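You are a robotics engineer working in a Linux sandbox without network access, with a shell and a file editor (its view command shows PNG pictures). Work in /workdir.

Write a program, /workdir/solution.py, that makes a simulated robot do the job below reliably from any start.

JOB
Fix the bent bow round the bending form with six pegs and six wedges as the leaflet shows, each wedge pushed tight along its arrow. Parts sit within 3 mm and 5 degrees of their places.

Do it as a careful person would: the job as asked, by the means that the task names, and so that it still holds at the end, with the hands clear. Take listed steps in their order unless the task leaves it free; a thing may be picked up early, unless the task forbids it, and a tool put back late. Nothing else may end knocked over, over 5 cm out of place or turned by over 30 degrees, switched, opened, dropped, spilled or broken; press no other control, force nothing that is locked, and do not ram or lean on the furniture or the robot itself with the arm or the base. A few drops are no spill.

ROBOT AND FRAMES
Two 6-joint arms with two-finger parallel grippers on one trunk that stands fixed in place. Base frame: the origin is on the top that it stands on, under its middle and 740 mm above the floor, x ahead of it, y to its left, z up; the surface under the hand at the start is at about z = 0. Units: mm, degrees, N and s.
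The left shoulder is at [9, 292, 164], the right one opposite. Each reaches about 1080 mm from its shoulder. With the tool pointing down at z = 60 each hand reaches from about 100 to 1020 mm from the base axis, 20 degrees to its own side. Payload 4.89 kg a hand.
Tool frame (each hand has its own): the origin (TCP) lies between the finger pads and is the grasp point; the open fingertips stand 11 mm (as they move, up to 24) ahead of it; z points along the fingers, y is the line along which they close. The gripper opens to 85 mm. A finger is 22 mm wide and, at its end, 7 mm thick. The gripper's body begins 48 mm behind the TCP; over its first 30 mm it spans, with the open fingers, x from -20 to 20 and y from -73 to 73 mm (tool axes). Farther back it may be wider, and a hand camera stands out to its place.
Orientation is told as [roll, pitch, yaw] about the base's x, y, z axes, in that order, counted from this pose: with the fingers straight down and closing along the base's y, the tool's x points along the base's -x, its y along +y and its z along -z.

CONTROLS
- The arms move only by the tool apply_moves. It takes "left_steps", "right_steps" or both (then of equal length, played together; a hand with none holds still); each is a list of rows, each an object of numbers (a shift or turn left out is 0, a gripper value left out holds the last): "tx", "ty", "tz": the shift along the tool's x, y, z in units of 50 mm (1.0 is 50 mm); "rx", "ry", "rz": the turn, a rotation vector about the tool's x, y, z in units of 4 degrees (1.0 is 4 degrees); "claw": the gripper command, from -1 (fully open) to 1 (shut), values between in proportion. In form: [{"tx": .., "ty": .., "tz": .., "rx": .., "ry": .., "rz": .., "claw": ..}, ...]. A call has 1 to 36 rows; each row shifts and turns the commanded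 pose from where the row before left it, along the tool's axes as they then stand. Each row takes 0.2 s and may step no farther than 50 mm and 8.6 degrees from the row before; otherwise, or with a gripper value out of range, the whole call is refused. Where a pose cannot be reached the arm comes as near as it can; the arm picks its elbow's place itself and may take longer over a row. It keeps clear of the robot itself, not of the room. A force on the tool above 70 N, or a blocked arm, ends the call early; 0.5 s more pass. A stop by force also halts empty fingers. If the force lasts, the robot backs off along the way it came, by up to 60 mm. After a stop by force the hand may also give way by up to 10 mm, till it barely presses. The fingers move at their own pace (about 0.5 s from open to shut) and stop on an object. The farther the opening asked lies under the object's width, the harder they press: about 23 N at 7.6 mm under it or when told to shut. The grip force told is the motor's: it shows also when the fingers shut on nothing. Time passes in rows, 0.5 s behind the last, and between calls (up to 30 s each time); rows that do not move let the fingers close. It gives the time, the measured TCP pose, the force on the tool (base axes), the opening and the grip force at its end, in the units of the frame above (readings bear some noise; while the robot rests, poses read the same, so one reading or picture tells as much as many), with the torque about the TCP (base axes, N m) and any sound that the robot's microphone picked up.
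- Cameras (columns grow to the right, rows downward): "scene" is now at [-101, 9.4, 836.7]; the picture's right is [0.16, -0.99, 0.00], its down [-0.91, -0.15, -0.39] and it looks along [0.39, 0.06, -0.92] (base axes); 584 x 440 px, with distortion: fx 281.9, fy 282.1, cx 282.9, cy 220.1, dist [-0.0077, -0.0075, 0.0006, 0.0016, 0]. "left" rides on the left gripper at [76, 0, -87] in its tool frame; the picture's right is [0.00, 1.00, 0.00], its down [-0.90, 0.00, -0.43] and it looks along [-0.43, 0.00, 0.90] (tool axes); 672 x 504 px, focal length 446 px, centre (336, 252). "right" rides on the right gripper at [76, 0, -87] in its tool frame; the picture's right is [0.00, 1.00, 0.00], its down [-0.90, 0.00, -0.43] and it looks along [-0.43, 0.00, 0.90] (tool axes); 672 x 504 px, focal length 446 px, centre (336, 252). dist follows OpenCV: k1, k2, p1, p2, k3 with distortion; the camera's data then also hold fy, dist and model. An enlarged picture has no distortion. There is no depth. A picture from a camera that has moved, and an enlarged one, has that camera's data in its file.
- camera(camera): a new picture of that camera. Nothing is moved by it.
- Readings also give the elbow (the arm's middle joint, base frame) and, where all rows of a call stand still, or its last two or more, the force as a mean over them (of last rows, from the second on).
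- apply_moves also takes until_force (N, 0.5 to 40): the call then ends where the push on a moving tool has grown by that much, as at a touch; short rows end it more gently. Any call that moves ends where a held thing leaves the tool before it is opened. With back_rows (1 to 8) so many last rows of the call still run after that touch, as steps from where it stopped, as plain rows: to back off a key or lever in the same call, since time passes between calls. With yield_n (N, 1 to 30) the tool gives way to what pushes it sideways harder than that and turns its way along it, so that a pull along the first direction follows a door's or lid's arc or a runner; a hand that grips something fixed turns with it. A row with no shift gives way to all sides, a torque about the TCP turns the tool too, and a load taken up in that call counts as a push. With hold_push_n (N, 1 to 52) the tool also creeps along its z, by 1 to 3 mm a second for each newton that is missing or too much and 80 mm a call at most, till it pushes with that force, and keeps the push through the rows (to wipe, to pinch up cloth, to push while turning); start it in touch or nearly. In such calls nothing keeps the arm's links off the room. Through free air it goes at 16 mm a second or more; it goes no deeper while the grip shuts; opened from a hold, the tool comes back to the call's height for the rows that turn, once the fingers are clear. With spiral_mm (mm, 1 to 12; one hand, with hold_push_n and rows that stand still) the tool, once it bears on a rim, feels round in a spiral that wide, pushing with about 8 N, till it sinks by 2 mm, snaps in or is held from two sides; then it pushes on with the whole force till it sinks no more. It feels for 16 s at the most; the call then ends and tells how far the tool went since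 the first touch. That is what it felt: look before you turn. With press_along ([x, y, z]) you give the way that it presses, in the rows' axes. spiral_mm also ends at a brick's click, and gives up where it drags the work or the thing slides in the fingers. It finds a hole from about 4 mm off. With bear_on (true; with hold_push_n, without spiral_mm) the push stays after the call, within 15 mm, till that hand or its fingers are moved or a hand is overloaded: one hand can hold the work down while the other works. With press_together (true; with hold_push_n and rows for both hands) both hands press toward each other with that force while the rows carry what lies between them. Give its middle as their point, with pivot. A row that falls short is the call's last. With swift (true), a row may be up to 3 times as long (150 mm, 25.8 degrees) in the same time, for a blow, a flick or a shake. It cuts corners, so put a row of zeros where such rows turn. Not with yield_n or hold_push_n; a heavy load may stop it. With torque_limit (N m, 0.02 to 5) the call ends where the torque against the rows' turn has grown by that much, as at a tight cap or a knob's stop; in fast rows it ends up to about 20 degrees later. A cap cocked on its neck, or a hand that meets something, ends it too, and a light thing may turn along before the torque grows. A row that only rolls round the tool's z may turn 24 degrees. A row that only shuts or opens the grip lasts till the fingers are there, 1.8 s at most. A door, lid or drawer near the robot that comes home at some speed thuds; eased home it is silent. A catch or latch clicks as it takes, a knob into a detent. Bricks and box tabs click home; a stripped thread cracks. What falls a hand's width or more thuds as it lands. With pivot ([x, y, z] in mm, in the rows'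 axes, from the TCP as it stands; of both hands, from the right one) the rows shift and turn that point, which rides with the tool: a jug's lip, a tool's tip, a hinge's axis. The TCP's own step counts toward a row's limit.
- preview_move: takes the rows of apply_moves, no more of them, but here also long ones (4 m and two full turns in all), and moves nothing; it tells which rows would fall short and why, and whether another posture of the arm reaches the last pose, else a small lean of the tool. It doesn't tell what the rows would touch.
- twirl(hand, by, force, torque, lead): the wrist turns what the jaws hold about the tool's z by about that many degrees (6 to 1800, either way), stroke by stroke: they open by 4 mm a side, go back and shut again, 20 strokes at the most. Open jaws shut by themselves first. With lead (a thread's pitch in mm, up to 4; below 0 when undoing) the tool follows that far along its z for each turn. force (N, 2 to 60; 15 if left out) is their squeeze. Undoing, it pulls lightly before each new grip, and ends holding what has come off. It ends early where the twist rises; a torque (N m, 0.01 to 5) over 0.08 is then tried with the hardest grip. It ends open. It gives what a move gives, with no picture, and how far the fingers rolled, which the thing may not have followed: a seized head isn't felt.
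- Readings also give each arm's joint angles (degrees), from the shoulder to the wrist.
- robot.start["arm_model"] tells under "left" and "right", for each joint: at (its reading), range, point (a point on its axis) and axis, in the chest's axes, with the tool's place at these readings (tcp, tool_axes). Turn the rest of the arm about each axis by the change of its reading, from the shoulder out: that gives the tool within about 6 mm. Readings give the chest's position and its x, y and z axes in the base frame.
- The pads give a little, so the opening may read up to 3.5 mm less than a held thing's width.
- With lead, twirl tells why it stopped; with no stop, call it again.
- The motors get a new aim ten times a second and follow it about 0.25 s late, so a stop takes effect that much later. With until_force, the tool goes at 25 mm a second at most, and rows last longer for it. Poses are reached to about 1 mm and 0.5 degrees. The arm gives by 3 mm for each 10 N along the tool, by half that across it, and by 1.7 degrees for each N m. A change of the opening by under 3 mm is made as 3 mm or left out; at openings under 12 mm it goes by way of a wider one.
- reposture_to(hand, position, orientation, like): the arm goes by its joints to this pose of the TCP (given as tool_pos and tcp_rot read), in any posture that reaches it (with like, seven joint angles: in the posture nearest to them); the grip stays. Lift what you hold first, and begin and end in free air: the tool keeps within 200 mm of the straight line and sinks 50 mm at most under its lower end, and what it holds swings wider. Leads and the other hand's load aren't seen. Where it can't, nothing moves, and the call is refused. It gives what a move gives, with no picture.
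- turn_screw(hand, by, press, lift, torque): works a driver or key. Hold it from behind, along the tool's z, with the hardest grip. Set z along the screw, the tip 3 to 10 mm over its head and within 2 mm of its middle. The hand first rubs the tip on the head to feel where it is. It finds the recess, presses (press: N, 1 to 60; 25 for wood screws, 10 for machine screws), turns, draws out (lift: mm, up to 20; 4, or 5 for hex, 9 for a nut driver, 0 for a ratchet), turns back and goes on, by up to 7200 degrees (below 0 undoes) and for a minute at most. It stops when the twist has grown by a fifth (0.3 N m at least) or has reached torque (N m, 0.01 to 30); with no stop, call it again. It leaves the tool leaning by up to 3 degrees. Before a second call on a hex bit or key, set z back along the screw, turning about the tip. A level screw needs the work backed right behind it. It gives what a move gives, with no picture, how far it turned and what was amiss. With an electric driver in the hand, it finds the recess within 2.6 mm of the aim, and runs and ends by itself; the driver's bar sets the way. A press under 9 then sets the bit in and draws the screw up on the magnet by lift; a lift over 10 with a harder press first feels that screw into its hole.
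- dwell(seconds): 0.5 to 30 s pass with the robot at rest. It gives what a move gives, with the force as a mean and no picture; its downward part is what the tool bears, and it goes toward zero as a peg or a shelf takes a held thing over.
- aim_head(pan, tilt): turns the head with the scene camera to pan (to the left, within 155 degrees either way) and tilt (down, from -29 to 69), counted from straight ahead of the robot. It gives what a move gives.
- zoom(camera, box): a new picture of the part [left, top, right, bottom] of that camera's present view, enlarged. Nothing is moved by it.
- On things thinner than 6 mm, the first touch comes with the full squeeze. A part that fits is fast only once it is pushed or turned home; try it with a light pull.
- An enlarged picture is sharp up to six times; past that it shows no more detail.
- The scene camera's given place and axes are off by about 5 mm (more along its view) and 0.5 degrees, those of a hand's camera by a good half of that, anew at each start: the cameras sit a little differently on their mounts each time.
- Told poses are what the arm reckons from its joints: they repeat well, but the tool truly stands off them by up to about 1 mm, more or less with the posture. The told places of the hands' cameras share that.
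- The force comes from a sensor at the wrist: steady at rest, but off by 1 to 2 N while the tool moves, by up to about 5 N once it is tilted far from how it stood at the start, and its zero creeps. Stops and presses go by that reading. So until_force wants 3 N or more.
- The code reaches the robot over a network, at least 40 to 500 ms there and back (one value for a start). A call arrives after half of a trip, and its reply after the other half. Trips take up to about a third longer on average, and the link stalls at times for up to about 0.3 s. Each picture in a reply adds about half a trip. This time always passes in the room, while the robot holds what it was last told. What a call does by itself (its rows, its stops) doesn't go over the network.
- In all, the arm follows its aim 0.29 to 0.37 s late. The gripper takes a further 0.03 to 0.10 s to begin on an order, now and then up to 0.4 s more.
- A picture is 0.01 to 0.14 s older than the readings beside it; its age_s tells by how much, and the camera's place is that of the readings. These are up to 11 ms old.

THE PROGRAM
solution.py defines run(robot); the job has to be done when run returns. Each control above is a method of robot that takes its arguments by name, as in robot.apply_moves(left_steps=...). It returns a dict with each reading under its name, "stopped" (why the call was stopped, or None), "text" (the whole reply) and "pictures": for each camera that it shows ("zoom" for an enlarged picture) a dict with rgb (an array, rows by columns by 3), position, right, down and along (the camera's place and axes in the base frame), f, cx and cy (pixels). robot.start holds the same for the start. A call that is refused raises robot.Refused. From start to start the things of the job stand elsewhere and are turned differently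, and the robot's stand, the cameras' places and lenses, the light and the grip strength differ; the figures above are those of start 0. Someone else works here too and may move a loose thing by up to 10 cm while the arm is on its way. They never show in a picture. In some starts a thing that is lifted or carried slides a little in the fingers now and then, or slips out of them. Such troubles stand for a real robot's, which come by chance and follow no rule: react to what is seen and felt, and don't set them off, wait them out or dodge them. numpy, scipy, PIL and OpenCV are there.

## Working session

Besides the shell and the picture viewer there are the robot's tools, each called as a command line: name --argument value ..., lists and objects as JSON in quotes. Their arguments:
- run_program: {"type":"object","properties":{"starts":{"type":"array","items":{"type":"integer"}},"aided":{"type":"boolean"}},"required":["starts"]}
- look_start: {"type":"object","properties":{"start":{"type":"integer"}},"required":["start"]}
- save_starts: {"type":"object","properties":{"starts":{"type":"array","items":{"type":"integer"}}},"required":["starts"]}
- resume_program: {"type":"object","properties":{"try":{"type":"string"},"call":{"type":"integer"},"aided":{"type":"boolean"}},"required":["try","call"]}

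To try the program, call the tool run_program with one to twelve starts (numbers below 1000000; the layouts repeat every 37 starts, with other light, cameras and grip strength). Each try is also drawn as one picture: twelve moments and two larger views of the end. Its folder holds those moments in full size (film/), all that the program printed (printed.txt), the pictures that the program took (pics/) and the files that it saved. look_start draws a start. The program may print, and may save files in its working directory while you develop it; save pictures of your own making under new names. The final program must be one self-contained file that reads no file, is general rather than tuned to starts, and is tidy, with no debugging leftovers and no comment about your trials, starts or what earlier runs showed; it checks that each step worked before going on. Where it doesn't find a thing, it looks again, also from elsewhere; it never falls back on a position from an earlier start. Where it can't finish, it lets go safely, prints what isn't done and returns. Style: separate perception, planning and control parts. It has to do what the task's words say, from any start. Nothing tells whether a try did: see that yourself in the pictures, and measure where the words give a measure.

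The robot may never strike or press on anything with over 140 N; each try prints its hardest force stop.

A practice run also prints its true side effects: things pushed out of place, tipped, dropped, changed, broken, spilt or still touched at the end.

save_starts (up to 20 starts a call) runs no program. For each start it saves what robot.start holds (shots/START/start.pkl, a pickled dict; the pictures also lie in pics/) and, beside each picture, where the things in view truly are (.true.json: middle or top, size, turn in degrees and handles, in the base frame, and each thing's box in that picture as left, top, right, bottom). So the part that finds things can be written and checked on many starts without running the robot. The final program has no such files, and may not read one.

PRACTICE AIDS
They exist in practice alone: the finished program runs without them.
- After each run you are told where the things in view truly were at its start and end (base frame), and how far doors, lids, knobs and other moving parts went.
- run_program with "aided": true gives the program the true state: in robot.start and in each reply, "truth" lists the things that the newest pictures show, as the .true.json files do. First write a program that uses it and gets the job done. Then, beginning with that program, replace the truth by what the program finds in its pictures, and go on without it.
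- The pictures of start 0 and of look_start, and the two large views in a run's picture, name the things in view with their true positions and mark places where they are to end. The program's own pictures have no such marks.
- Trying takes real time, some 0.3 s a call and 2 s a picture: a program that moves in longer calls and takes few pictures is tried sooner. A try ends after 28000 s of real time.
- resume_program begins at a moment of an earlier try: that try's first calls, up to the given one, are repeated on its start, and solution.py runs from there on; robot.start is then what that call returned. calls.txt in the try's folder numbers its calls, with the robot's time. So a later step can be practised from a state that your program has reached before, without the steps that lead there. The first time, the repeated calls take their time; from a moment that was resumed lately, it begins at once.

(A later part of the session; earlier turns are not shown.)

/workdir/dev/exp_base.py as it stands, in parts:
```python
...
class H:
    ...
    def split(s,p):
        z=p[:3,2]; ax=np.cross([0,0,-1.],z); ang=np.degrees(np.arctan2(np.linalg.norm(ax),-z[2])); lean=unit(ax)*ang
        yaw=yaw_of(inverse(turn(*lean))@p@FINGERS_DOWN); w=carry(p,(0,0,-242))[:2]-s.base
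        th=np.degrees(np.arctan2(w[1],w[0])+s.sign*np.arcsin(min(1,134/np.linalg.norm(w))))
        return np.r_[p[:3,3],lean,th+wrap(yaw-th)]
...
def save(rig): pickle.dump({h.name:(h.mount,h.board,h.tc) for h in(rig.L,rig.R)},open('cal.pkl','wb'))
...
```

run_program --starts '[556,557,559,561,562,564,565,566,568,569,570,571]'

```text
start 556: the program ran to its end; ended at 825 s after 413 calls; force stops 0; side effects: none; picture: runs/055_start556/film.png
truly, at the start (base frame, mm): bent oak bow middle [340.0, 397.0, 10.0], turned 170.0 degrees; walnut peg middle [416.0, -170.0, 40.0], turned -91.0 degrees; cherry wedge middle [400.0, -449.0, 11.0], turned -17.0 degrees; walnut peg middle [415.0, -220.0, 40.0], turned -91.0 degrees; cherry wedge middle [524.0, -440.0, 11.0], turned 159.0 degrees; walnut peg middle [414.0, -270.0, 40.0], turned -91.0 degrees; cherry wedge middle [282.0, -297.0, 11.0], turned 27.0 degrees; walnut peg middle [466.0, -171.0, 40.0], turned -91.0 degrees; cherry wedge middle [327.0, -211.0, 11.0], turned -129.0 degrees; walnut peg middle [465.0, -221.0, 40.0], turned -91.0 degrees; cherry wedge middle [181.0, -231.0, 11.0], turned 83.0 degrees; walnut peg middle [464.0, -271.0, 40.0], turned -91.0 degrees; cherry wedge middle [257.0, -201.0, 11.0], turned -90.0 degrees; leaflet middle [642.0, 62.0, 133.0], turned -90.0 degrees; peg block middle [440.0, -221.0, 13.0], turned -91.0 degrees
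truly, at the end (base frame, mm): bent oak bow middle [361.0, 45.0, 40.0], turned -90.0 degrees; walnut peg middle [476.0, -3.0, 39.0], turned -86.0 degrees; cherry wedge middle [295.0, -74.0, 41.0], turned 173.0 degrees; walnut peg middle [394.0, 171.0, 39.0], turned -92.0 degrees; cherry wedge middle [391.0, -68.0, 41.0], turned -168.0 degrees; walnut peg middle [476.0, 94.0, 39.0], turned -93.0 degrees; cherry wedge middle [464.0, 3.0, 41.0], turned -117.0 degrees; walnut peg middle [394.0, -81.0, 39.0], turned -87.0 degrees; cherry wedge middle [391.0, 158.0, 41.0], turned 169.0 degrees; walnut peg middle [294.0, -88.0, 39.0], turned -73.0 degrees; cherry wedge middle [464.0, 88.0, 41.0], turned 118.0 degrees; walnut peg middle [294.0, 178.0, 39.0], turned -96.0 degrees; cherry wedge middle [296.0, 165.0, 41.0], turned -173.0 degrees
done: find the parts
done: lay the bow
done: set the left crown peg
done: set the left leg peg
done: set the left shoulder peg
done: set the right crown peg
done: set the right leg peg
done: set the right shoulder peg
done: drive the left crown wedge
done: drive the left leg wedge
done: drive the left shoulder wedge
done: check the left wedges
done: drive the right crown wedge
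done: drive the right leg wedge
done: drive the right shoulder wedge
done: check all wedges

start 557: the program ran to its end; ended at 825 s after 448 calls; force stops 0; side effects: none; picture: runs/055_start557/film.png
truly, at the start (base frame, mm): bent oak bow middle [304.0, 460.0, 10.0], turned -147.0 degrees; walnut peg middle [432.0, -269.0, 40.0], turned -68.0 degrees; cherry wedge middle [371.0, -180.0, 11.0], turned -157.0 degrees; walnut peg middle [451.0, -315.0, 40.0], turned -68.0 degrees; cherry wedge middle [213.0, -65.0, 11.0], turned 78.0 degrees; walnut peg middle [470.0, -362.0, 40.0], turned -68.0 degrees; cherry wedge middle [125.0, -138.0, 11.0], turned 108.0 degrees; walnut peg middle [478.0, -250.0, 40.0], turned -68.0 degrees; cherry wedge middle [331.0, -384.0, 11.0], turned -73.0 degrees; walnut peg middle [498.0, -296.0, 40.0], turned -68.0 degrees; cherry wedge middle [357.0, -256.0, 11.0], turned -179.0 degrees; walnut peg middle [517.0, -343.0, 40.0], turned -68.0 degrees; cherry wedge middle [90.0, -244.0, 11.0], turned 86.0 degrees; leaflet middle [648.0, 46.0, 133.0], turned -90.0 degrees; peg block middle [474.0, -306.0, 13.0], turned -68.0 degrees
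truly, at the end (base frame, mm): bent oak bow middle [361.0, 45.0, 40.0], turned -90.0 degrees; walnut peg middle [476.0, 94.0, 39.0], turned -63.0 degrees; cherry wedge middle [464.0, 3.0, 41.0], turned -118.0 degrees; walnut peg middle [394.0, 171.0, 39.0], turned -62.0 degrees; cherry wedge middle [391.0, -68.0, 41.0], turned -168.0 degrees; walnut peg middle [476.0, -3.0, 39.0], turned -56.0 degrees; cherry wedge middle [464.0, 88.0, 41.0], turned 118.0 degrees; walnut peg middle [294.0, 178.0, 39.0], turned -73.0 degrees; cherry wedge middle [296.0, 165.0, 41.0], turned -173.0 degrees; walnut peg middle [294.0, -88.0, 39.0], turned -48.0 degrees; cherry wedge middle [391.0, 158.0, 41.0], turned 168.0 degrees; walnut peg middle [394.0, -81.0, 39.0], turned -57.0 degrees; cherry wedge middle [295.0, -74.0, 41.0], turned 173.0 degrees
done: find the parts
done: lay the bow
done: set the left crown peg
done: set the left leg peg
done: set the left shoulder peg
done: set the right crown peg
done: set the right leg peg
done: set the right shoulder peg
done: drive the left crown wedge
done: drive the left leg wedge
done: drive the left shoulder wedge
done: check the left wedges
done: drive the right crown wedge
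done: drive the right leg wedge
done: drive the right shoulder wedge
done: check all wedges

start 559: the program ran to its end; ended at 782 s after 429 calls; force stops 0; side effects: none; picture: runs/055_start559/film.png
truly, at the start (base frame, mm): bent oak bow middle [359.0, 451.0, 10.0], turned -74.0 degrees; walnut peg middle [405.0, -188.0, 40.0], turned -63.0 degrees; cherry wedge middle [220.0, -248.0, 11.0], turned -75.0 degrees; walnut peg middle [428.0, -233.0, 40.0], turned -63.0 degrees; cherry wedge middle [271.0, -154.0, 11.0], turned -124.0 degrees; walnut peg middle [451.0, -277.0, 40.0], turned -63.0 degrees; cherry wedge middle [108.0, -62.0, 11.0], turned 153.0 degrees; walnut peg middle [450.0, -165.0, 40.0], turned -63.0 degrees; cherry wedge middle [207.0, -349.0, 11.0], turned -141.0 degrees; walnut peg middle [473.0, -210.0, 40.0], turned -63.0 degrees; cherry wedge middle [167.0, -142.0, 11.0], turned -134.0 degrees; walnut peg middle [496.0, -254.0, 40.0], turned -63.0 degrees; cherry wedge middle [504.0, -341.0, 11.0], turned -17.0 degrees; leaflet middle [640.0, 125.0, 133.0], turned -93.0 degrees; peg block middle [451.0, -221.0, 13.0], turned -63.0 degrees
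truly, at the end (base frame, mm): bent oak bow middle [361.0, 95.0, 40.0], turned -90.0 degrees; walnut peg middle [476.0, 144.0, 39.0], turned -63.0 degrees; cherry wedge middle [296.0, 215.0, 41.0], turned -173.0 degrees; walnut peg middle [394.0, 221.0, 39.0], turned -63.0 degrees; cherry wedge middle [391.0, 208.0, 41.0], turned 169.0 degrees; walnut peg middle [476.0, 46.0, 39.0], turned -57.0 degrees; cherry wedge middle [295.0, -25.0, 41.0], turned 173.0 degrees; walnut peg middle [294.0, 228.0, 39.0], turned -75.0 degrees; cherry wedge middle [464.0, 52.0, 41.0], turned -117.0 degrees; walnut peg middle [294.0, -38.0, 39.0], turned -43.0 degrees; cherry wedge middle [464.0, 138.0, 41.0], turned 119.0 degrees; walnut peg middle [394.0, -31.0, 39.0], turned -57.0 degrees; cherry wedge middle [391.0, -18.0, 41.0], turned -168.0 degrees
done: find the parts
done: lay the bow
done: set the left crown peg
done: set the left leg peg
done: set the left shoulder peg
done: set the right crown peg
done: set the right leg peg
done: set the right shoulder peg
done: drive the left crown wedge
done: drive the left leg wedge
done: drive the left shoulder wedge
done: check the left wedges
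done: drive the right crown wedge
done: drive the right leg wedge
done: drive the right shoulder wedge
done: check all wedges

start 561: the program ran to its end; ended at 808 s after 415 calls; force stops 0; side effects: none; picture: runs/055_start561/film.png
truly, at the start (base frame, mm): bent oak bow middle [329.0, 440.0, 10.0], turned 160.0 degrees; walnut peg middle [371.0, -219.0, 40.0], turned -88.0 degrees; cherry wedge middle [465.0, -393.0, 11.0], turned 169.0 degrees; walnut peg middle [372.0, -269.0, 40.0], turned -88.0 degrees; cherry wedge middle [124.0, -108.0, 11.0], turned 140.0 degrees; walnut peg middle [374.0, -319.0, 40.0], turned -88.0 degrees; cherry wedge middle [316.0, -411.0, 11.0], turned 104.0 degrees; walnut peg middle [421.0, -218.0, 40.0], turned -88.0 degrees; cherry wedge middle [240.0, -187.0, 11.0], turned -24.0 degrees; walnut peg middle [422.0, -268.0, 40.0], turned -88.0 degrees; cherry wedge middle [288.0, -270.0, 11.0], turned -23.0 degrees; walnut peg middle [424.0, -317.0, 40.0], turned -88.0 degrees; cherry wedge middle [552.0, -335.0, 11.0], turned -97.0 degrees; leaflet middle [639.0, 96.0, 133.0], turned -88.0 degrees; peg block middle [397.0, -268.0, 13.0], turned -88.0 degrees
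truly, at the end (base frame, mm): bent oak bow middle [361.0, 45.0, 40.0], turned -90.0 degrees; walnut peg middle [394.0, 171.0, 39.0], turned -94.0 degrees; cherry wedge middle [464.0, 3.0, 41.0], turned -119.0 degrees; walnut peg middle [476.0, 94.0, 39.0], turned -98.0 degrees; cherry wedge middle [296.0, 165.0, 41.0], turned -173.0 degrees; walnut peg middle [294.0, 178.0, 39.0], turned -105.0 degrees; cherry wedge middle [295.0, -74.0, 41.0], turned 173.0 degrees; walnut peg middle [394.0, -81.0, 39.0], turned -89.0 degrees; cherry wedge middle [392.0, 158.0, 41.0], turned 168.0 degrees; walnut peg middle [476.0, -3.0, 39.0], turned -88.0 degrees; cherry wedge middle [464.0, 88.0, 41.0], turned 119.0 degrees; walnut peg middle [294.0, -88.0, 39.0], turned -74.0 degrees; cherry wedge middle [391.0, -68.0, 41.0], turned -167.0 degrees
done: find the parts
done: lay the bow
done: set the left crown peg
done: set the left leg peg
done: set the left shoulder peg
done: set the right crown peg
done: set the right leg peg
done: set the right shoulder peg
done: drive the left crown wedge
done: drive the left leg wedge
done: drive the left shoulder wedge
done: check the left wedges
done: drive the right crown wedge
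done: drive the right leg wedge
done: drive the right shoulder wedge
done: check all wedges

start 562: the program ran to its end; ended at 811 s after 443 calls; force stops 0; side effects: none; picture: runs/055_start562/film.png
truly, at the start (base frame, mm): bent oak bow middle [314.0, 415.0, 10.0], turned -120.0 degrees; walnut peg middle [374.0, -215.0, 40.0], turned -72.0 degrees; cherry wedge middle [162.0, -195.0, 11.0], turned 102.0 degrees; walnut peg middle [389.0, -263.0, 40.0], turned -72.0 degrees; cherry wedge middle [315.0, -405.0, 11.0], turned -77.0 degrees; walnut peg middle [404.0, -311.0, 40.0], turned -72.0 degrees; cherry wedge middle [457.0, -406.0, 11.0], turned 30.0 degrees; walnut peg middle [421.0, -200.0, 40.0], turned -72.0 degrees; cherry wedge middle [144.0, -26.0, 11.0], turned -128.0 degrees; walnut peg middle [437.0, -248.0, 40.0], turned -72.0 degrees; cherry wedge middle [299.0, -219.0, 11.0], turned -2.0 degrees; walnut peg middle [452.0, -296.0, 40.0], turned -72.0 degrees; cherry wedge middle [583.0, -240.0, 11.0], turned -19.0 degrees; leaflet middle [643.0, 43.0, 133.0], turned -87.0 degrees; peg block middle [413.0, -256.0, 13.0], turned -72.0 degrees
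truly, at the end (base frame, mm): bent oak bow middle [361.0, 45.0, 40.0], turned -90.0 degrees; walnut peg middle [476.0, 94.0, 39.0], turned -64.0 degrees; cherry wedge middle [464.0, 87.0, 41.0], turned 117.0 degrees; walnut peg middle [394.0, 171.0, 39.0], turned -63.0 degrees; cherry wedge middle [392.0, 158.0, 41.0], turned 169.0 degrees; walnut peg middle [476.0, -4.0, 39.0], turned -57.0 degrees; cherry wedge middle [296.0, 165.0, 41.0], turned -173.0 degrees; walnut peg middle [294.0, 178.0, 39.0], turned -74.0 degrees; cherry wedge middle [391.0, -68.0, 41.0], turned -168.0 degrees; walnut peg middle [294.0, -88.0, 39.0], turned -48.0 degrees; cherry wedge middle [464.0, 2.0, 41.0], turned -117.0 degrees; walnut peg middle [394.0, -81.0, 39.0], turned -57.0 degrees; cherry wedge middle [295.0, -75.0, 41.0], turned 173.0 degrees
done: find the parts
done: lay the bow
done: set the left crown peg
done: set the left leg peg
done: set the left shoulder peg
done: set the right crown peg
done: set the right leg peg
done: set the right shoulder peg
done: drive the left crown wedge
done: drive the left leg wedge
done: drive the left shoulder wedge
done: check the left wedges
done: drive the right crown wedge
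done: drive the right leg wedge
done: drive the right shoulder wedge
done: check all wedges

start 564: the program ran to its end; ended at 752 s after 436 calls; force stops 0; side effects: none; picture: runs/055_start564/film.png
truly, at the start (base frame, mm): bent oak bow middle [432.0, 464.0, 10.0], turned -133.0 degrees; walnut peg middle [376.0, -174.0, 40.0], turned -83.0 degrees; cherry wedge middle [182.0, -223.0, 11.0], turned -13.0 degrees; walnut peg middle [383.0, -223.0, 40.0], turned -83.0 degrees; cherry wedge middle [248.0, -122.0, 11.0], turned 25.0 degrees; walnut peg middle [389.0, -273.0, 40.0], turned -83.0 degrees; cherry wedge middle [273.0, -260.0, 11.0], turned 133.0 degrees; walnut peg middle [426.0, -167.0, 40.0], turned -83.0 degrees; cherry wedge middle [535.0, -271.0, 11.0], turned -63.0 degrees; walnut peg middle [432.0, -217.0, 40.0], turned -83.0 degrees; cherry wedge middle [78.0, -57.0, 11.0], turned -72.0 degrees; walnut peg middle [439.0, -266.0, 40.0], turned -83.0 degrees; cherry wedge middle [247.0, -346.0, 11.0], turned -40.0 degrees; leaflet middle [587.0, 30.0, 133.0], turned -88.0 degrees; peg block middle [408.0, -220.0, 13.0], turned -83.0 degrees
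truly, at the end (base frame, mm): bent oak bow middle [311.0, 95.0, 40.0], turned -90.0 degrees; walnut peg middle [344.0, 221.0, 39.0], turned -92.0 degrees; cherry wedge middle [414.0, 53.0, 41.0], turned -119.0 degrees; walnut peg middle [426.0, 144.0, 39.0], turned -91.0 degrees; cherry wedge middle [246.0, 215.0, 41.0], turned -173.0 degrees; walnut peg middle [244.0, 228.0, 39.0], turned -104.0 degrees; cherry wedge middle [414.0, 138.0, 41.0], turned 118.0 degrees; walnut peg middle [344.0, -31.0, 39.0], turned -86.0 degrees; cherry wedge middle [341.0, 208.0, 41.0], turned 169.0 degrees; walnut peg middle [426.0, 47.0, 39.0], turned -84.0 degrees; cherry wedge middle [341.0, -18.0, 41.0], turned -167.0 degrees; walnut peg middle [244.0, -38.0, 39.0], turned -83.0 degrees; cherry wedge middle [245.0, -24.0, 41.0], turned 173.0 degrees
done: find the parts
done: lay the bow
done: set the left crown peg
done: set the left leg peg
done: set the left shoulder peg
done: set the right crown peg
done: set the right leg peg
done: set the right shoulder peg
done: drive the left crown wedge
done: drive the left leg wedge
done: drive the left shoulder wedge
done: check the left wedges
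done: drive the right crown wedge
done: drive the right leg wedge
done: drive the right shoulder wedge
done: check all wedges

start 565: the program ran to its end; ended at 811 s after 415 calls; force stops 0; side effects: none; picture: runs/055_start565/film.png
truly, at the start (base frame, mm): bent oak bow middle [321.0, 478.0, 10.0], turned -139.0 degrees; walnut peg middle [389.0, -143.0, 40.0], turned -111.0 degrees; cherry wedge middle [251.0, -160.0, 11.0], turned 62.0 degrees; walnut peg middle [371.0, -190.0, 40.0], turned -111.0 degrees; cherry wedge middle [527.0, -226.0, 11.0], turned 16.0 degrees; walnut peg middle [352.0, -236.0, 40.0], turned -111.0 degrees; cherry wedge middle [255.0, -361.0, 11.0], turned 73.0 degrees; walnut peg middle [435.0, -161.0, 40.0], turned -111.0 degrees; cherry wedge middle [128.0, -132.0, 11.0], turned 118.0 degrees; walnut peg middle [417.0, -208.0, 40.0], turned -111.0 degrees; cherry wedge middle [262.0, -246.0, 11.0], turned 44.0 degrees; walnut peg middle [399.0, -254.0, 40.0], turned -111.0 degrees; cherry wedge middle [366.0, -388.0, 11.0], turned 2.0 degrees; leaflet middle [597.0, 102.0, 133.0], turned -89.0 degrees; peg block middle [394.0, -199.0, 13.0], turned -111.0 degrees
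truly, at the end (base frame, mm): bent oak bow middle [311.0, 95.0, 40.0], turned -90.0 degrees; walnut peg middle [426.0, 46.0, 39.0], turned -114.0 degrees; cherry wedge middle [246.0, 215.0, 41.0], turned -173.0 degrees; walnut peg middle [344.0, 221.0, 39.0], turned -122.0 degrees; cherry wedge middle [245.0, -25.0, 41.0], turned 173.0 degrees; walnut peg middle [426.0, 144.0, 39.0], turned -121.0 degrees; cherry wedge middle [341.0, -18.0, 41.0], turned -167.0 degrees; walnut peg middle [344.0, -31.0, 39.0], turned -116.0 degrees; cherry wedge middle [414.0, 137.0, 41.0], turned 118.0 degrees; walnut peg middle [244.0, -38.0, 39.0], turned -104.0 degrees; cherry wedge middle [414.0, 53.0, 41.0], turned -119.0 degrees; walnut peg middle [244.0, 228.0, 39.0], turned -128.0 degrees; cherry wedge middle [341.0, 208.0, 41.0], turned 170.0 degrees
done: find the parts
done: lay the bow
done: set the left crown peg
done: set the left leg peg
done: set the left shoulder peg
done: set the right crown peg
done: set the right leg peg
done: set the right shoulder peg
done: drive the left crown wedge
done: drive the left leg wedge
done: drive the left shoulder wedge
done: check the left wedges
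done: drive the right crown wedge
done: drive the right leg wedge
done: drive the right shoulder wedge
done: check all wedges

start 566: the program ran to its end; ended at 970 s after 473 calls; force stops 0; side effects: none; picture: runs/055_start566/film.png
truly, at the start (base frame, mm): bent oak bow middle [406.0, 431.0, 10.0], turned 148.0 degrees; walnut peg middle [436.0, -186.0, 40.0], turned -97.0 degrees; cherry wedge middle [235.0, -317.0, 11.0], turned 74.0 degrees; walnut peg middle [430.0, -236.0, 40.0], turned -97.0 degrees; cherry wedge middle [290.0, -174.0, 11.0], turned -170.0 degrees; walnut peg middle [425.0, -285.0, 40.0], turned -97.0 degrees; cherry wedge middle [521.0, -370.0, 11.0], turned -10.0 degrees; walnut peg middle [486.0, -192.0, 40.0], turned -97.0 degrees; cherry wedge middle [286.0, -236.0, 11.0], turned 57.0 degrees; walnut peg middle [480.0, -241.0, 40.0], turned -97.0 degrees; cherry wedge middle [583.0, -262.0, 11.0], turned 59.0 degrees; walnut peg middle [474.0, -291.0, 40.0], turned -97.0 degrees; cherry wedge middle [176.0, -173.0, 11.0], turned -158.0 degrees; leaflet middle [641.0, 45.0, 133.0], turned -90.0 degrees; peg block middle [455.0, -238.0, 13.0], turned -97.0 degrees
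truly, at the end (base frame, mm): bent oak bow middle [361.0, 45.0, 40.0], turned -90.0 degrees; walnut peg middle [476.0, -4.0, 39.0], turned -86.0 degrees; cherry wedge middle [295.0, -75.0, 41.0], turned 173.0 degrees; walnut peg middle [394.0, 171.0, 39.0], turned -92.0 degrees; cherry wedge middle [391.0, 158.0, 41.0], turned 169.0 degrees; walnut peg middle [476.0, 94.0, 39.0], turned -91.0 degrees; cherry wedge middle [391.0, -68.0, 41.0], turned -168.0 degrees; walnut peg middle [394.0, -81.0, 39.0], turned -87.0 degrees; cherry wedge middle [464.0, 87.0, 41.0], turned 118.0 degrees; walnut peg middle [294.0, -88.0, 39.0], turned -74.0 degrees; cherry wedge middle [464.0, 2.0, 41.0], turned -117.0 degrees; walnut peg middle [294.0, 178.0, 39.0], turned -99.0 degrees; cherry wedge middle [296.0, 165.0, 41.0], turned -173.0 degrees
done: find the parts
done: lay the bow
done: set the left crown peg
done: set the left leg peg
done: set the left shoulder peg
done: set the right crown peg
done: set the right leg peg
done: set the right shoulder peg
done: drive the left crown wedge
done: drive the left leg wedge
done: drive the left shoulder wedge
done: check the left wedges
done: drive the right crown wedge
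done: drive the right leg wedge
drive the right shoulder wedge: the wedge slipped from the hand
done: drive the right shoulder wedge
done: check all wedges

start 568: the program ran to its end; ended at 830 s after 439 calls; force stops 0; side effects: none; picture: runs/055_start568/film.png
truly, at the start (base frame, mm): bent oak bow middle [288.0, 401.0, 10.0], turned 123.0 degrees; walnut peg middle [489.0, -212.0, 40.0], turned -88.0 degrees; cherry wedge middle [286.0, -208.0, 11.0], turned 54.0 degrees; walnut peg middle [491.0, -262.0, 40.0], turned -88.0 degrees; walnut peg middle [493.0, -312.0, 40.0], turned -88.0 degrees; cherry wedge middle [363.0, -350.0, 11.0], turned 155.0 degrees; walnut peg middle [539.0, -210.0, 40.0], turned -88.0 degrees; cherry wedge middle [188.0, -182.0, 11.0], turned -88.0 degrees; walnut peg middle [541.0, -260.0, 40.0], turned -88.0 degrees; cherry wedge middle [197.0, -271.0, 11.0], turned -44.0 degrees; walnut peg middle [543.0, -310.0, 40.0], turned -88.0 degrees; cherry wedge middle [376.0, -223.0, 11.0], turned -159.0 degrees; leaflet middle [620.0, 56.0, 133.0], turned -89.0 degrees; peg block middle [516.0, -261.0, 13.0], turned -88.0 degrees
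truly, at the end (base frame, mm): bent oak bow middle [361.0, 45.0, 40.0], turned -90.0 degrees; walnut peg middle [476.0, 94.0, 39.0], turned -97.0 degrees; cherry wedge middle [464.0, 87.0, 41.0], turned 119.0 degrees; walnut peg middle [394.0, 171.0, 39.0], turned -95.0 degrees; cherry wedge middle [464.0, 3.0, 41.0], turned -118.0 degrees; walnut peg middle [476.0, -3.0, 39.0], turned -89.0 degrees; cherry wedge middle [295.0, -74.0, 41.0], turned 173.0 degrees; walnut peg middle [294.0, 178.0, 39.0], turned -105.0 degrees; cherry wedge middle [296.0, 165.0, 41.0], turned -173.0 degrees; walnut peg middle [394.0, -81.0, 39.0], turned -89.0 degrees; cherry wedge middle [391.0, -68.0, 41.0], turned -169.0 degrees; walnut peg middle [294.0, -88.0, 39.0], turned -73.0 degrees; cherry wedge middle [392.0, 158.0, 41.0], turned 168.0 degrees
done: find the parts
done: lay the bow
done: set the left crown peg
done: set the left leg peg
done: set the left shoulder peg
done: set the right crown peg
done: set the right leg peg
done: set the right shoulder peg
done: drive the left crown wedge
done: drive the left leg wedge
done: drive the left shoulder wedge
done: check the left wedges
done: drive the right crown wedge
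done: drive the right leg wedge
drive the right shoulder wedge: the wedge slipped from the hand
done: drive the right shoulder wedge
done: check all wedges

start 569: the program ran to its end; ended at 716 s after 426 calls; force stops 0; side effects: none; picture: runs/055_start569/film.png
truly, at the start (base frame, mm): bent oak bow middle [346.0, 435.0, 10.0], turned -62.0 degrees; walnut peg middle [483.0, -225.0, 40.0], turned -111.0 degrees; cherry wedge middle [284.0, -227.0, 11.0], turned 145.0 degrees; walnut peg middle [465.0, -272.0, 40.0], turned -111.0 degrees; cherry wedge middle [358.0, -350.0, 11.0], turned 96.0 degrees; walnut peg middle [447.0, -318.0, 40.0], turned -111.0 degrees; cherry wedge middle [199.0, -182.0, 11.0], turned 21.0 degrees; walnut peg middle [530.0, -243.0, 40.0], turned -111.0 degrees; cherry wedge middle [144.0, 39.0, 11.0], turned 159.0 degrees; walnut peg middle [512.0, -290.0, 40.0], turned -111.0 degrees; cherry wedge middle [303.0, -431.0, 11.0], turned -91.0 degrees; walnut peg middle [494.0, -336.0, 40.0], turned -111.0 degrees; cherry wedge middle [167.0, -20.0, 11.0], turned -178.0 degrees; leaflet middle [620.0, 60.0, 133.0], turned -92.0 degrees; peg block middle [488.0, -281.0, 13.0], turned -111.0 degrees
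truly, at the end (base frame, mm): bent oak bow middle [361.0, 45.0, 40.0], turned -90.0 degrees; walnut peg middle [476.0, -3.0, 39.0], turned -114.0 degrees; cherry wedge middle [464.0, 88.0, 41.0], turned 118.0 degrees; walnut peg middle [394.0, 171.0, 39.0], turned -120.0 degrees; cherry wedge middle [295.0, -74.0, 41.0], turned 173.0 degrees; walnut peg middle [476.0, 94.0, 39.0], turned -128.0 degrees; cherry wedge middle [296.0, 165.0, 41.0], turned -173.0 degrees; walnut peg middle [394.0, -81.0, 39.0], turned -117.0 degrees; cherry wedge middle [391.0, -68.0, 41.0], turned -168.0 degrees; walnut peg middle [294.0, -88.0, 39.0], turned -104.0 degrees; cherry wedge middle [464.0, 3.0, 41.0], turned -118.0 degrees; walnut peg middle [294.0, 178.0, 39.0], turned -134.0 degrees; cherry wedge middle [391.0, 158.0, 41.0], turned 168.0 degrees
done: find the parts
done: lay the bow
done: set the left crown peg
done: set the left leg peg
done: set the left shoulder peg
done: set the right crown peg
done: set the right leg peg
done: set the right shoulder peg
done: drive the left crown wedge
done: drive the left leg wedge
done: drive the left shoulder wedge
done: check the left wedges
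done: drive the right crown wedge
done: drive the right leg wedge
done: drive the right shoulder wedge
done: check all wedges

start 570: the program ran to its end; ended at 933 s after 509 calls; force stops 0; side effects: none; picture: runs/055_start570/film.png
truly, at the start (base frame, mm): bent oak bow middle [326.0, 449.0, 10.0], turned 46.0 degrees; walnut peg middle [530.0, -222.0, 40.0], turned -99.0 degrees; cherry wedge middle [176.0, -117.0, 11.0], turned -79.0 degrees; walnut peg middle [523.0, -271.0, 40.0], turned -99.0 degrees; cherry wedge middle [272.0, -219.0, 11.0], turned -120.0 degrees; walnut peg middle [515.0, -321.0, 40.0], turned -99.0 degrees; cherry wedge middle [285.0, -320.0, 11.0], turned 139.0 degrees; walnut peg middle [580.0, -229.0, 40.0], turned -99.0 degrees; cherry wedge middle [143.0, -204.0, 11.0], turned 88.0 degrees; walnut peg middle [572.0, -279.0, 40.0], turned -99.0 degrees; cherry wedge middle [365.0, -382.0, 11.0], turned -58.0 degrees; walnut peg middle [565.0, -328.0, 40.0], turned -99.0 degrees; cherry wedge middle [439.0, -205.0, 11.0], turned 146.0 degrees; leaflet middle [643.0, 51.0, 133.0], turned -89.0 degrees; peg block middle [547.0, -275.0, 13.0], turned -99.0 degrees
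truly, at the end (base frame, mm): bent oak bow middle [361.0, 45.0, 40.0], turned -90.0 degrees; walnut peg middle [394.0, -81.0, 39.0], turned -111.0 degrees; cherry wedge middle [464.0, 2.0, 41.0], turned -119.0 degrees; walnut peg middle [394.0, 171.0, 39.0], turned -93.0 degrees; cherry wedge middle [296.0, 165.0, 41.0], turned -173.0 degrees; walnut peg middle [476.0, 94.0, 39.0], turned -95.0 degrees; cherry wedge middle [392.0, 158.0, 41.0], turned 168.0 degrees; walnut peg middle [294.0, -88.0, 39.0], turned -80.0 degrees; cherry wedge middle [464.0, 88.0, 41.0], turned 119.0 degrees; walnut peg middle [476.0, -3.0, 39.0], turned -88.0 degrees; cherry wedge middle [295.0, -74.0, 41.0], turned 173.0 degrees; walnut peg middle [294.0, 178.0, 39.0], turned -74.0 degrees; cherry wedge middle [391.0, -68.0, 41.0], turned -168.0 degrees
done: find the parts
done: lay the bow
done: set the left crown peg
set the left leg peg: the peg slipped from the hand
done: set the left leg peg
done: set the left shoulder peg
set the right crown peg: the peg slipped from the hand
done: set the right crown peg
done: set the right leg peg
done: set the right shoulder peg
done: drive the left crown wedge
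done: drive the left leg wedge
done: drive the left shoulder wedge
done: check the left wedges
done: drive the right crown wedge
done: drive the right leg wedge
done: drive the right shoulder wedge
done: check all wedges

start 571: the program ran to its end; ended at 985 s after 509 calls; force stops 0; side effects: none; picture: runs/055_start571/film.png
truly, at the start (base frame, mm): bent oak bow middle [260.0, 467.0, 10.0], turned -178.0 degrees; walnut peg middle [383.0, -156.0, 40.0], turned -101.0 degrees; cherry wedge middle [214.0, -113.0, 11.0], turned -10.0 degrees; walnut peg middle [374.0, -205.0, 40.0], turned -101.0 degrees; walnut peg middle [364.0, -254.0, 40.0], turned -101.0 degrees; cherry wedge middle [286.0, -171.0, 11.0], turned -3.0 degrees; walnut peg middle [432.0, -166.0, 40.0], turned -101.0 degrees; cherry wedge middle [495.0, -246.0, 11.0], turned -111.0 degrees; walnut peg middle [423.0, -215.0, 40.0], turned -101.0 degrees; cherry wedge middle [516.0, -366.0, 11.0], turned -139.0 degrees; walnut peg middle [413.0, -264.0, 40.0], turned -101.0 degrees; cherry wedge middle [150.0, -163.0, 11.0], turned 180.0 degrees; leaflet middle [626.0, 101.0, 133.0], turned -90.0 degrees; peg block middle [398.0, -210.0, 13.0], turned -101.0 degrees
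truly, at the end (base frame, mm): bent oak bow middle [361.0, 95.0, 40.0], turned -90.0 degrees; walnut peg middle [476.0, 46.0, 39.0], turned -88.0 degrees; cherry wedge middle [296.0, 215.0, 41.0], turned -173.0 degrees; walnut peg middle [394.0, 221.0, 39.0], turned -94.0 degrees; cherry wedge middle [391.0, -18.0, 41.0], turned -169.0 degrees; walnut peg middle [476.0, 144.0, 39.0], turned -95.0 degrees; cherry wedge middle [392.0, 208.0, 41.0], turned 168.0 degrees; walnut peg middle [394.0, -31.0, 39.0], turned -89.0 degrees; cherry wedge middle [464.0, 52.0, 41.0], turned -117.0 degrees; walnut peg middle [294.0, -38.0, 39.0], turned -79.0 degrees; cherry wedge middle [295.0, -24.0, 41.0], turned 173.0 degrees; walnut peg middle [294.0, 228.0, 39.0], turned -105.0 degrees; cherry wedge middle [464.0, 137.0, 41.0], turned 118.0 degrees
done: find the parts
lay the bow: the bow slipped from the hand
done: lay the bow
done: set the left crown peg
done: set the left leg peg
done: set the left shoulder peg
done: set the right crown peg
done: set the right leg peg
done: set the right shoulder peg
done: drive the left crown wedge
done: drive the left leg wedge
done: drive the left shoulder wedge
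done: check the left wedges
done: drive the right crown wedge
done: drive the right leg wedge
drive the right shoulder wedge: the wedge is not at its peg
done: drive the right shoulder wedge
done: check all wedges
```

View /workdir/runs/055_start571/film.png

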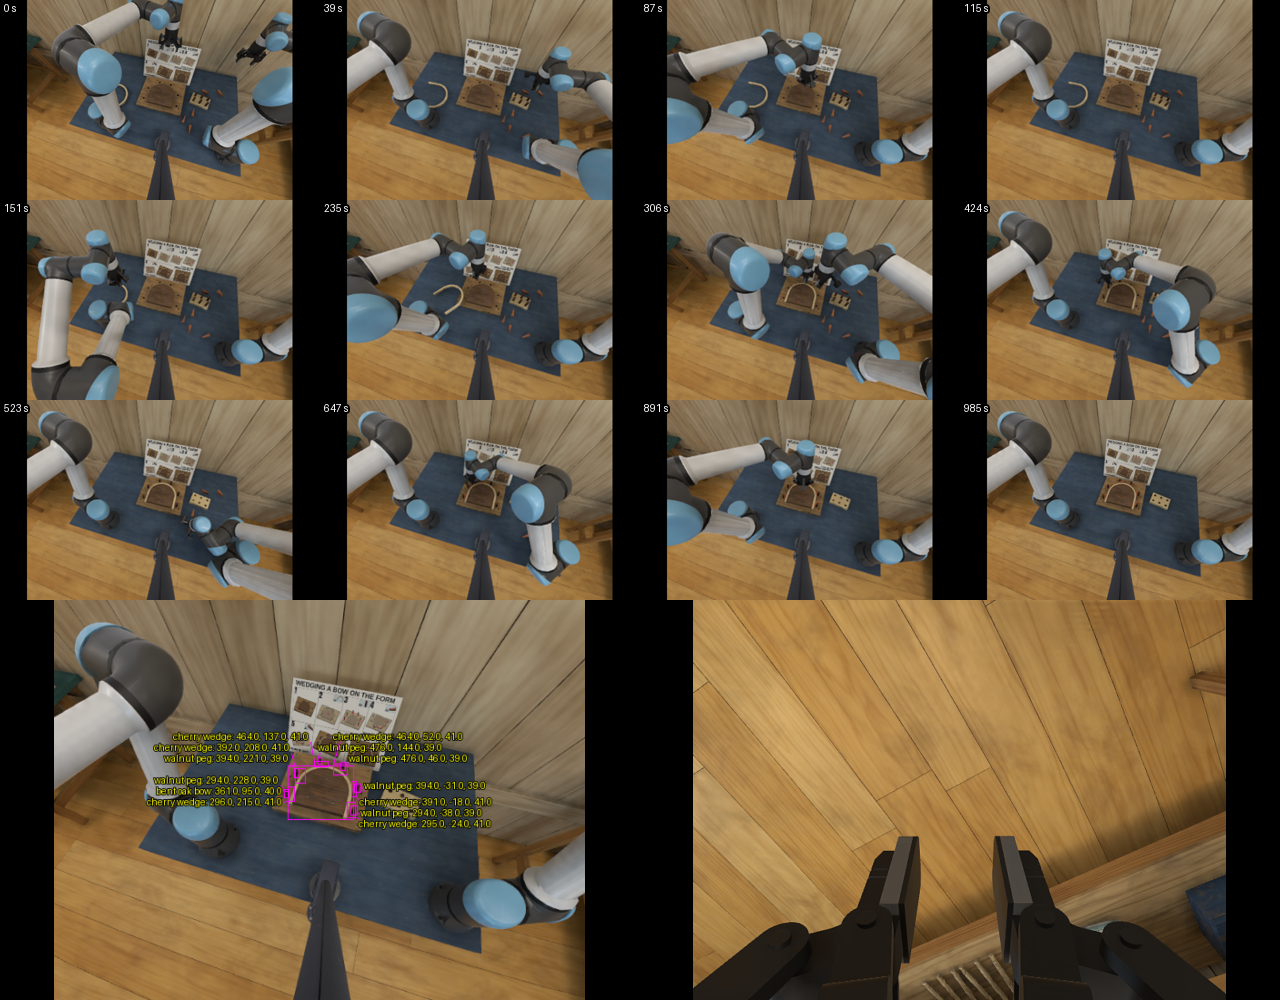

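```bash
cd /workdir; ls runs/055_start571; tail -n 75 runs/055_start571/calls.txt | cut -c1-150 | head -5; ls runs/055_start571/pics | grep png | tail -n 50 | tr '\n' ' '; wc -l runs/055_start571/calls.txt
```

```text
calls.txt
film
film.png
pics
printed.txt
solution.py
435 851.4 s apply_moves
436 853.0 s apply_moves
437 853.1 s preview_move
438 854.3 s apply_moves
439 854.4 s camera
367_right.png 370_right.png 373_right.png 376_right.png 379_right.png 386_right.png 393_right.png 397_right.png 399_right.png 401_right.png 403_right.png 407_right.png 410_right.png 417_right.png 424_right.png 428_right.png 430_right.png 432_right.png 434_right.png 436_right.png 438_right.png 442_right.png 454_right.png 461_right.png 472_left.png 479_left.png 486_left.png 490_left.png 492_left.png 494_left.png 498_left.png 501_left.png 504_left.png 507_left.png 511_left.png 514_left.png 517_left.png 521_left.png 523_left.png 526_left.png 528_left.png 530_left.png 532_left.png 536_left.png 539_left.png 542_left.png 545_left.png 548_left.png 551_left.png 554_left.png 509 runs/055_start571/calls.txt
```

```bash
cd /workdir && python3 - <<'E'
from PIL import Image, ImageDraw
names="417_right 424_right 428_right 430_right 432_right 434_right 436_right 438_right 442_right 454_right 461_right 472_left".split()
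W,H=448,336
im=Image.new('RGB',(W*4,H*3))
for i,n in enumerate(names):
    p=Image.open(f'runs/055_start571/pics/{n}.png').convert('RGB').resize((W,H))
    ImageDraw.Draw(p).text((4,4),n,fill=(255,255,0))
    im.paste(p,(W*(i%4),H*(i//4)))
im.save('/tmp/m571.png')
E
```

```text
(no output)
```

View /tmp/m571.png

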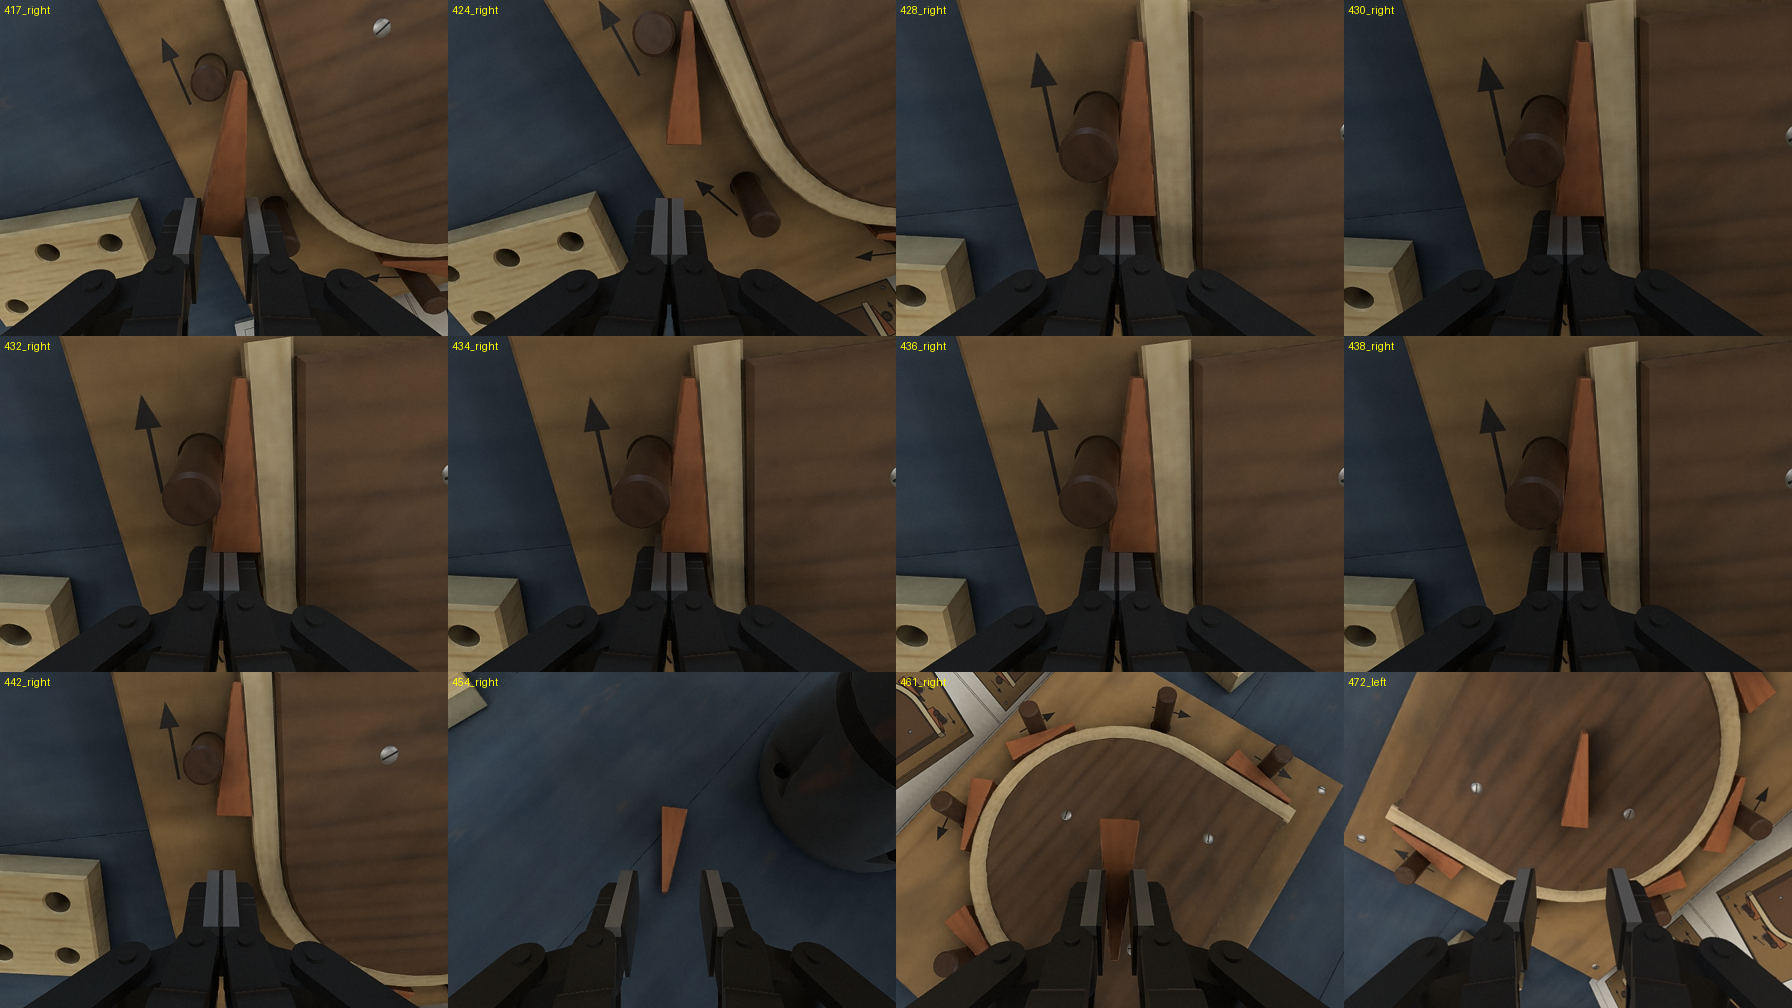

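```bash
cd /workdir && python3 - <<'E'
from PIL import Image, ImageDraw
names="479 486 490 492 494 498 501 504 507 511 514 517".split()
W,H=400,300
im=Image.new('RGB',(W*4,H*3))
for i,n in enumerate(names):
    p=Image.open(f'runs/055_start571/pics/{n}_left.png').convert('RGB').resize((W,H))
    ImageDraw.Draw(p).text((4,4),n,fill=(255,255,0))
    im.paste(p,(W*(i%4),H*(i//4)))
im.save('/tmp/m571.png')
E
```

```text
(no output)
```

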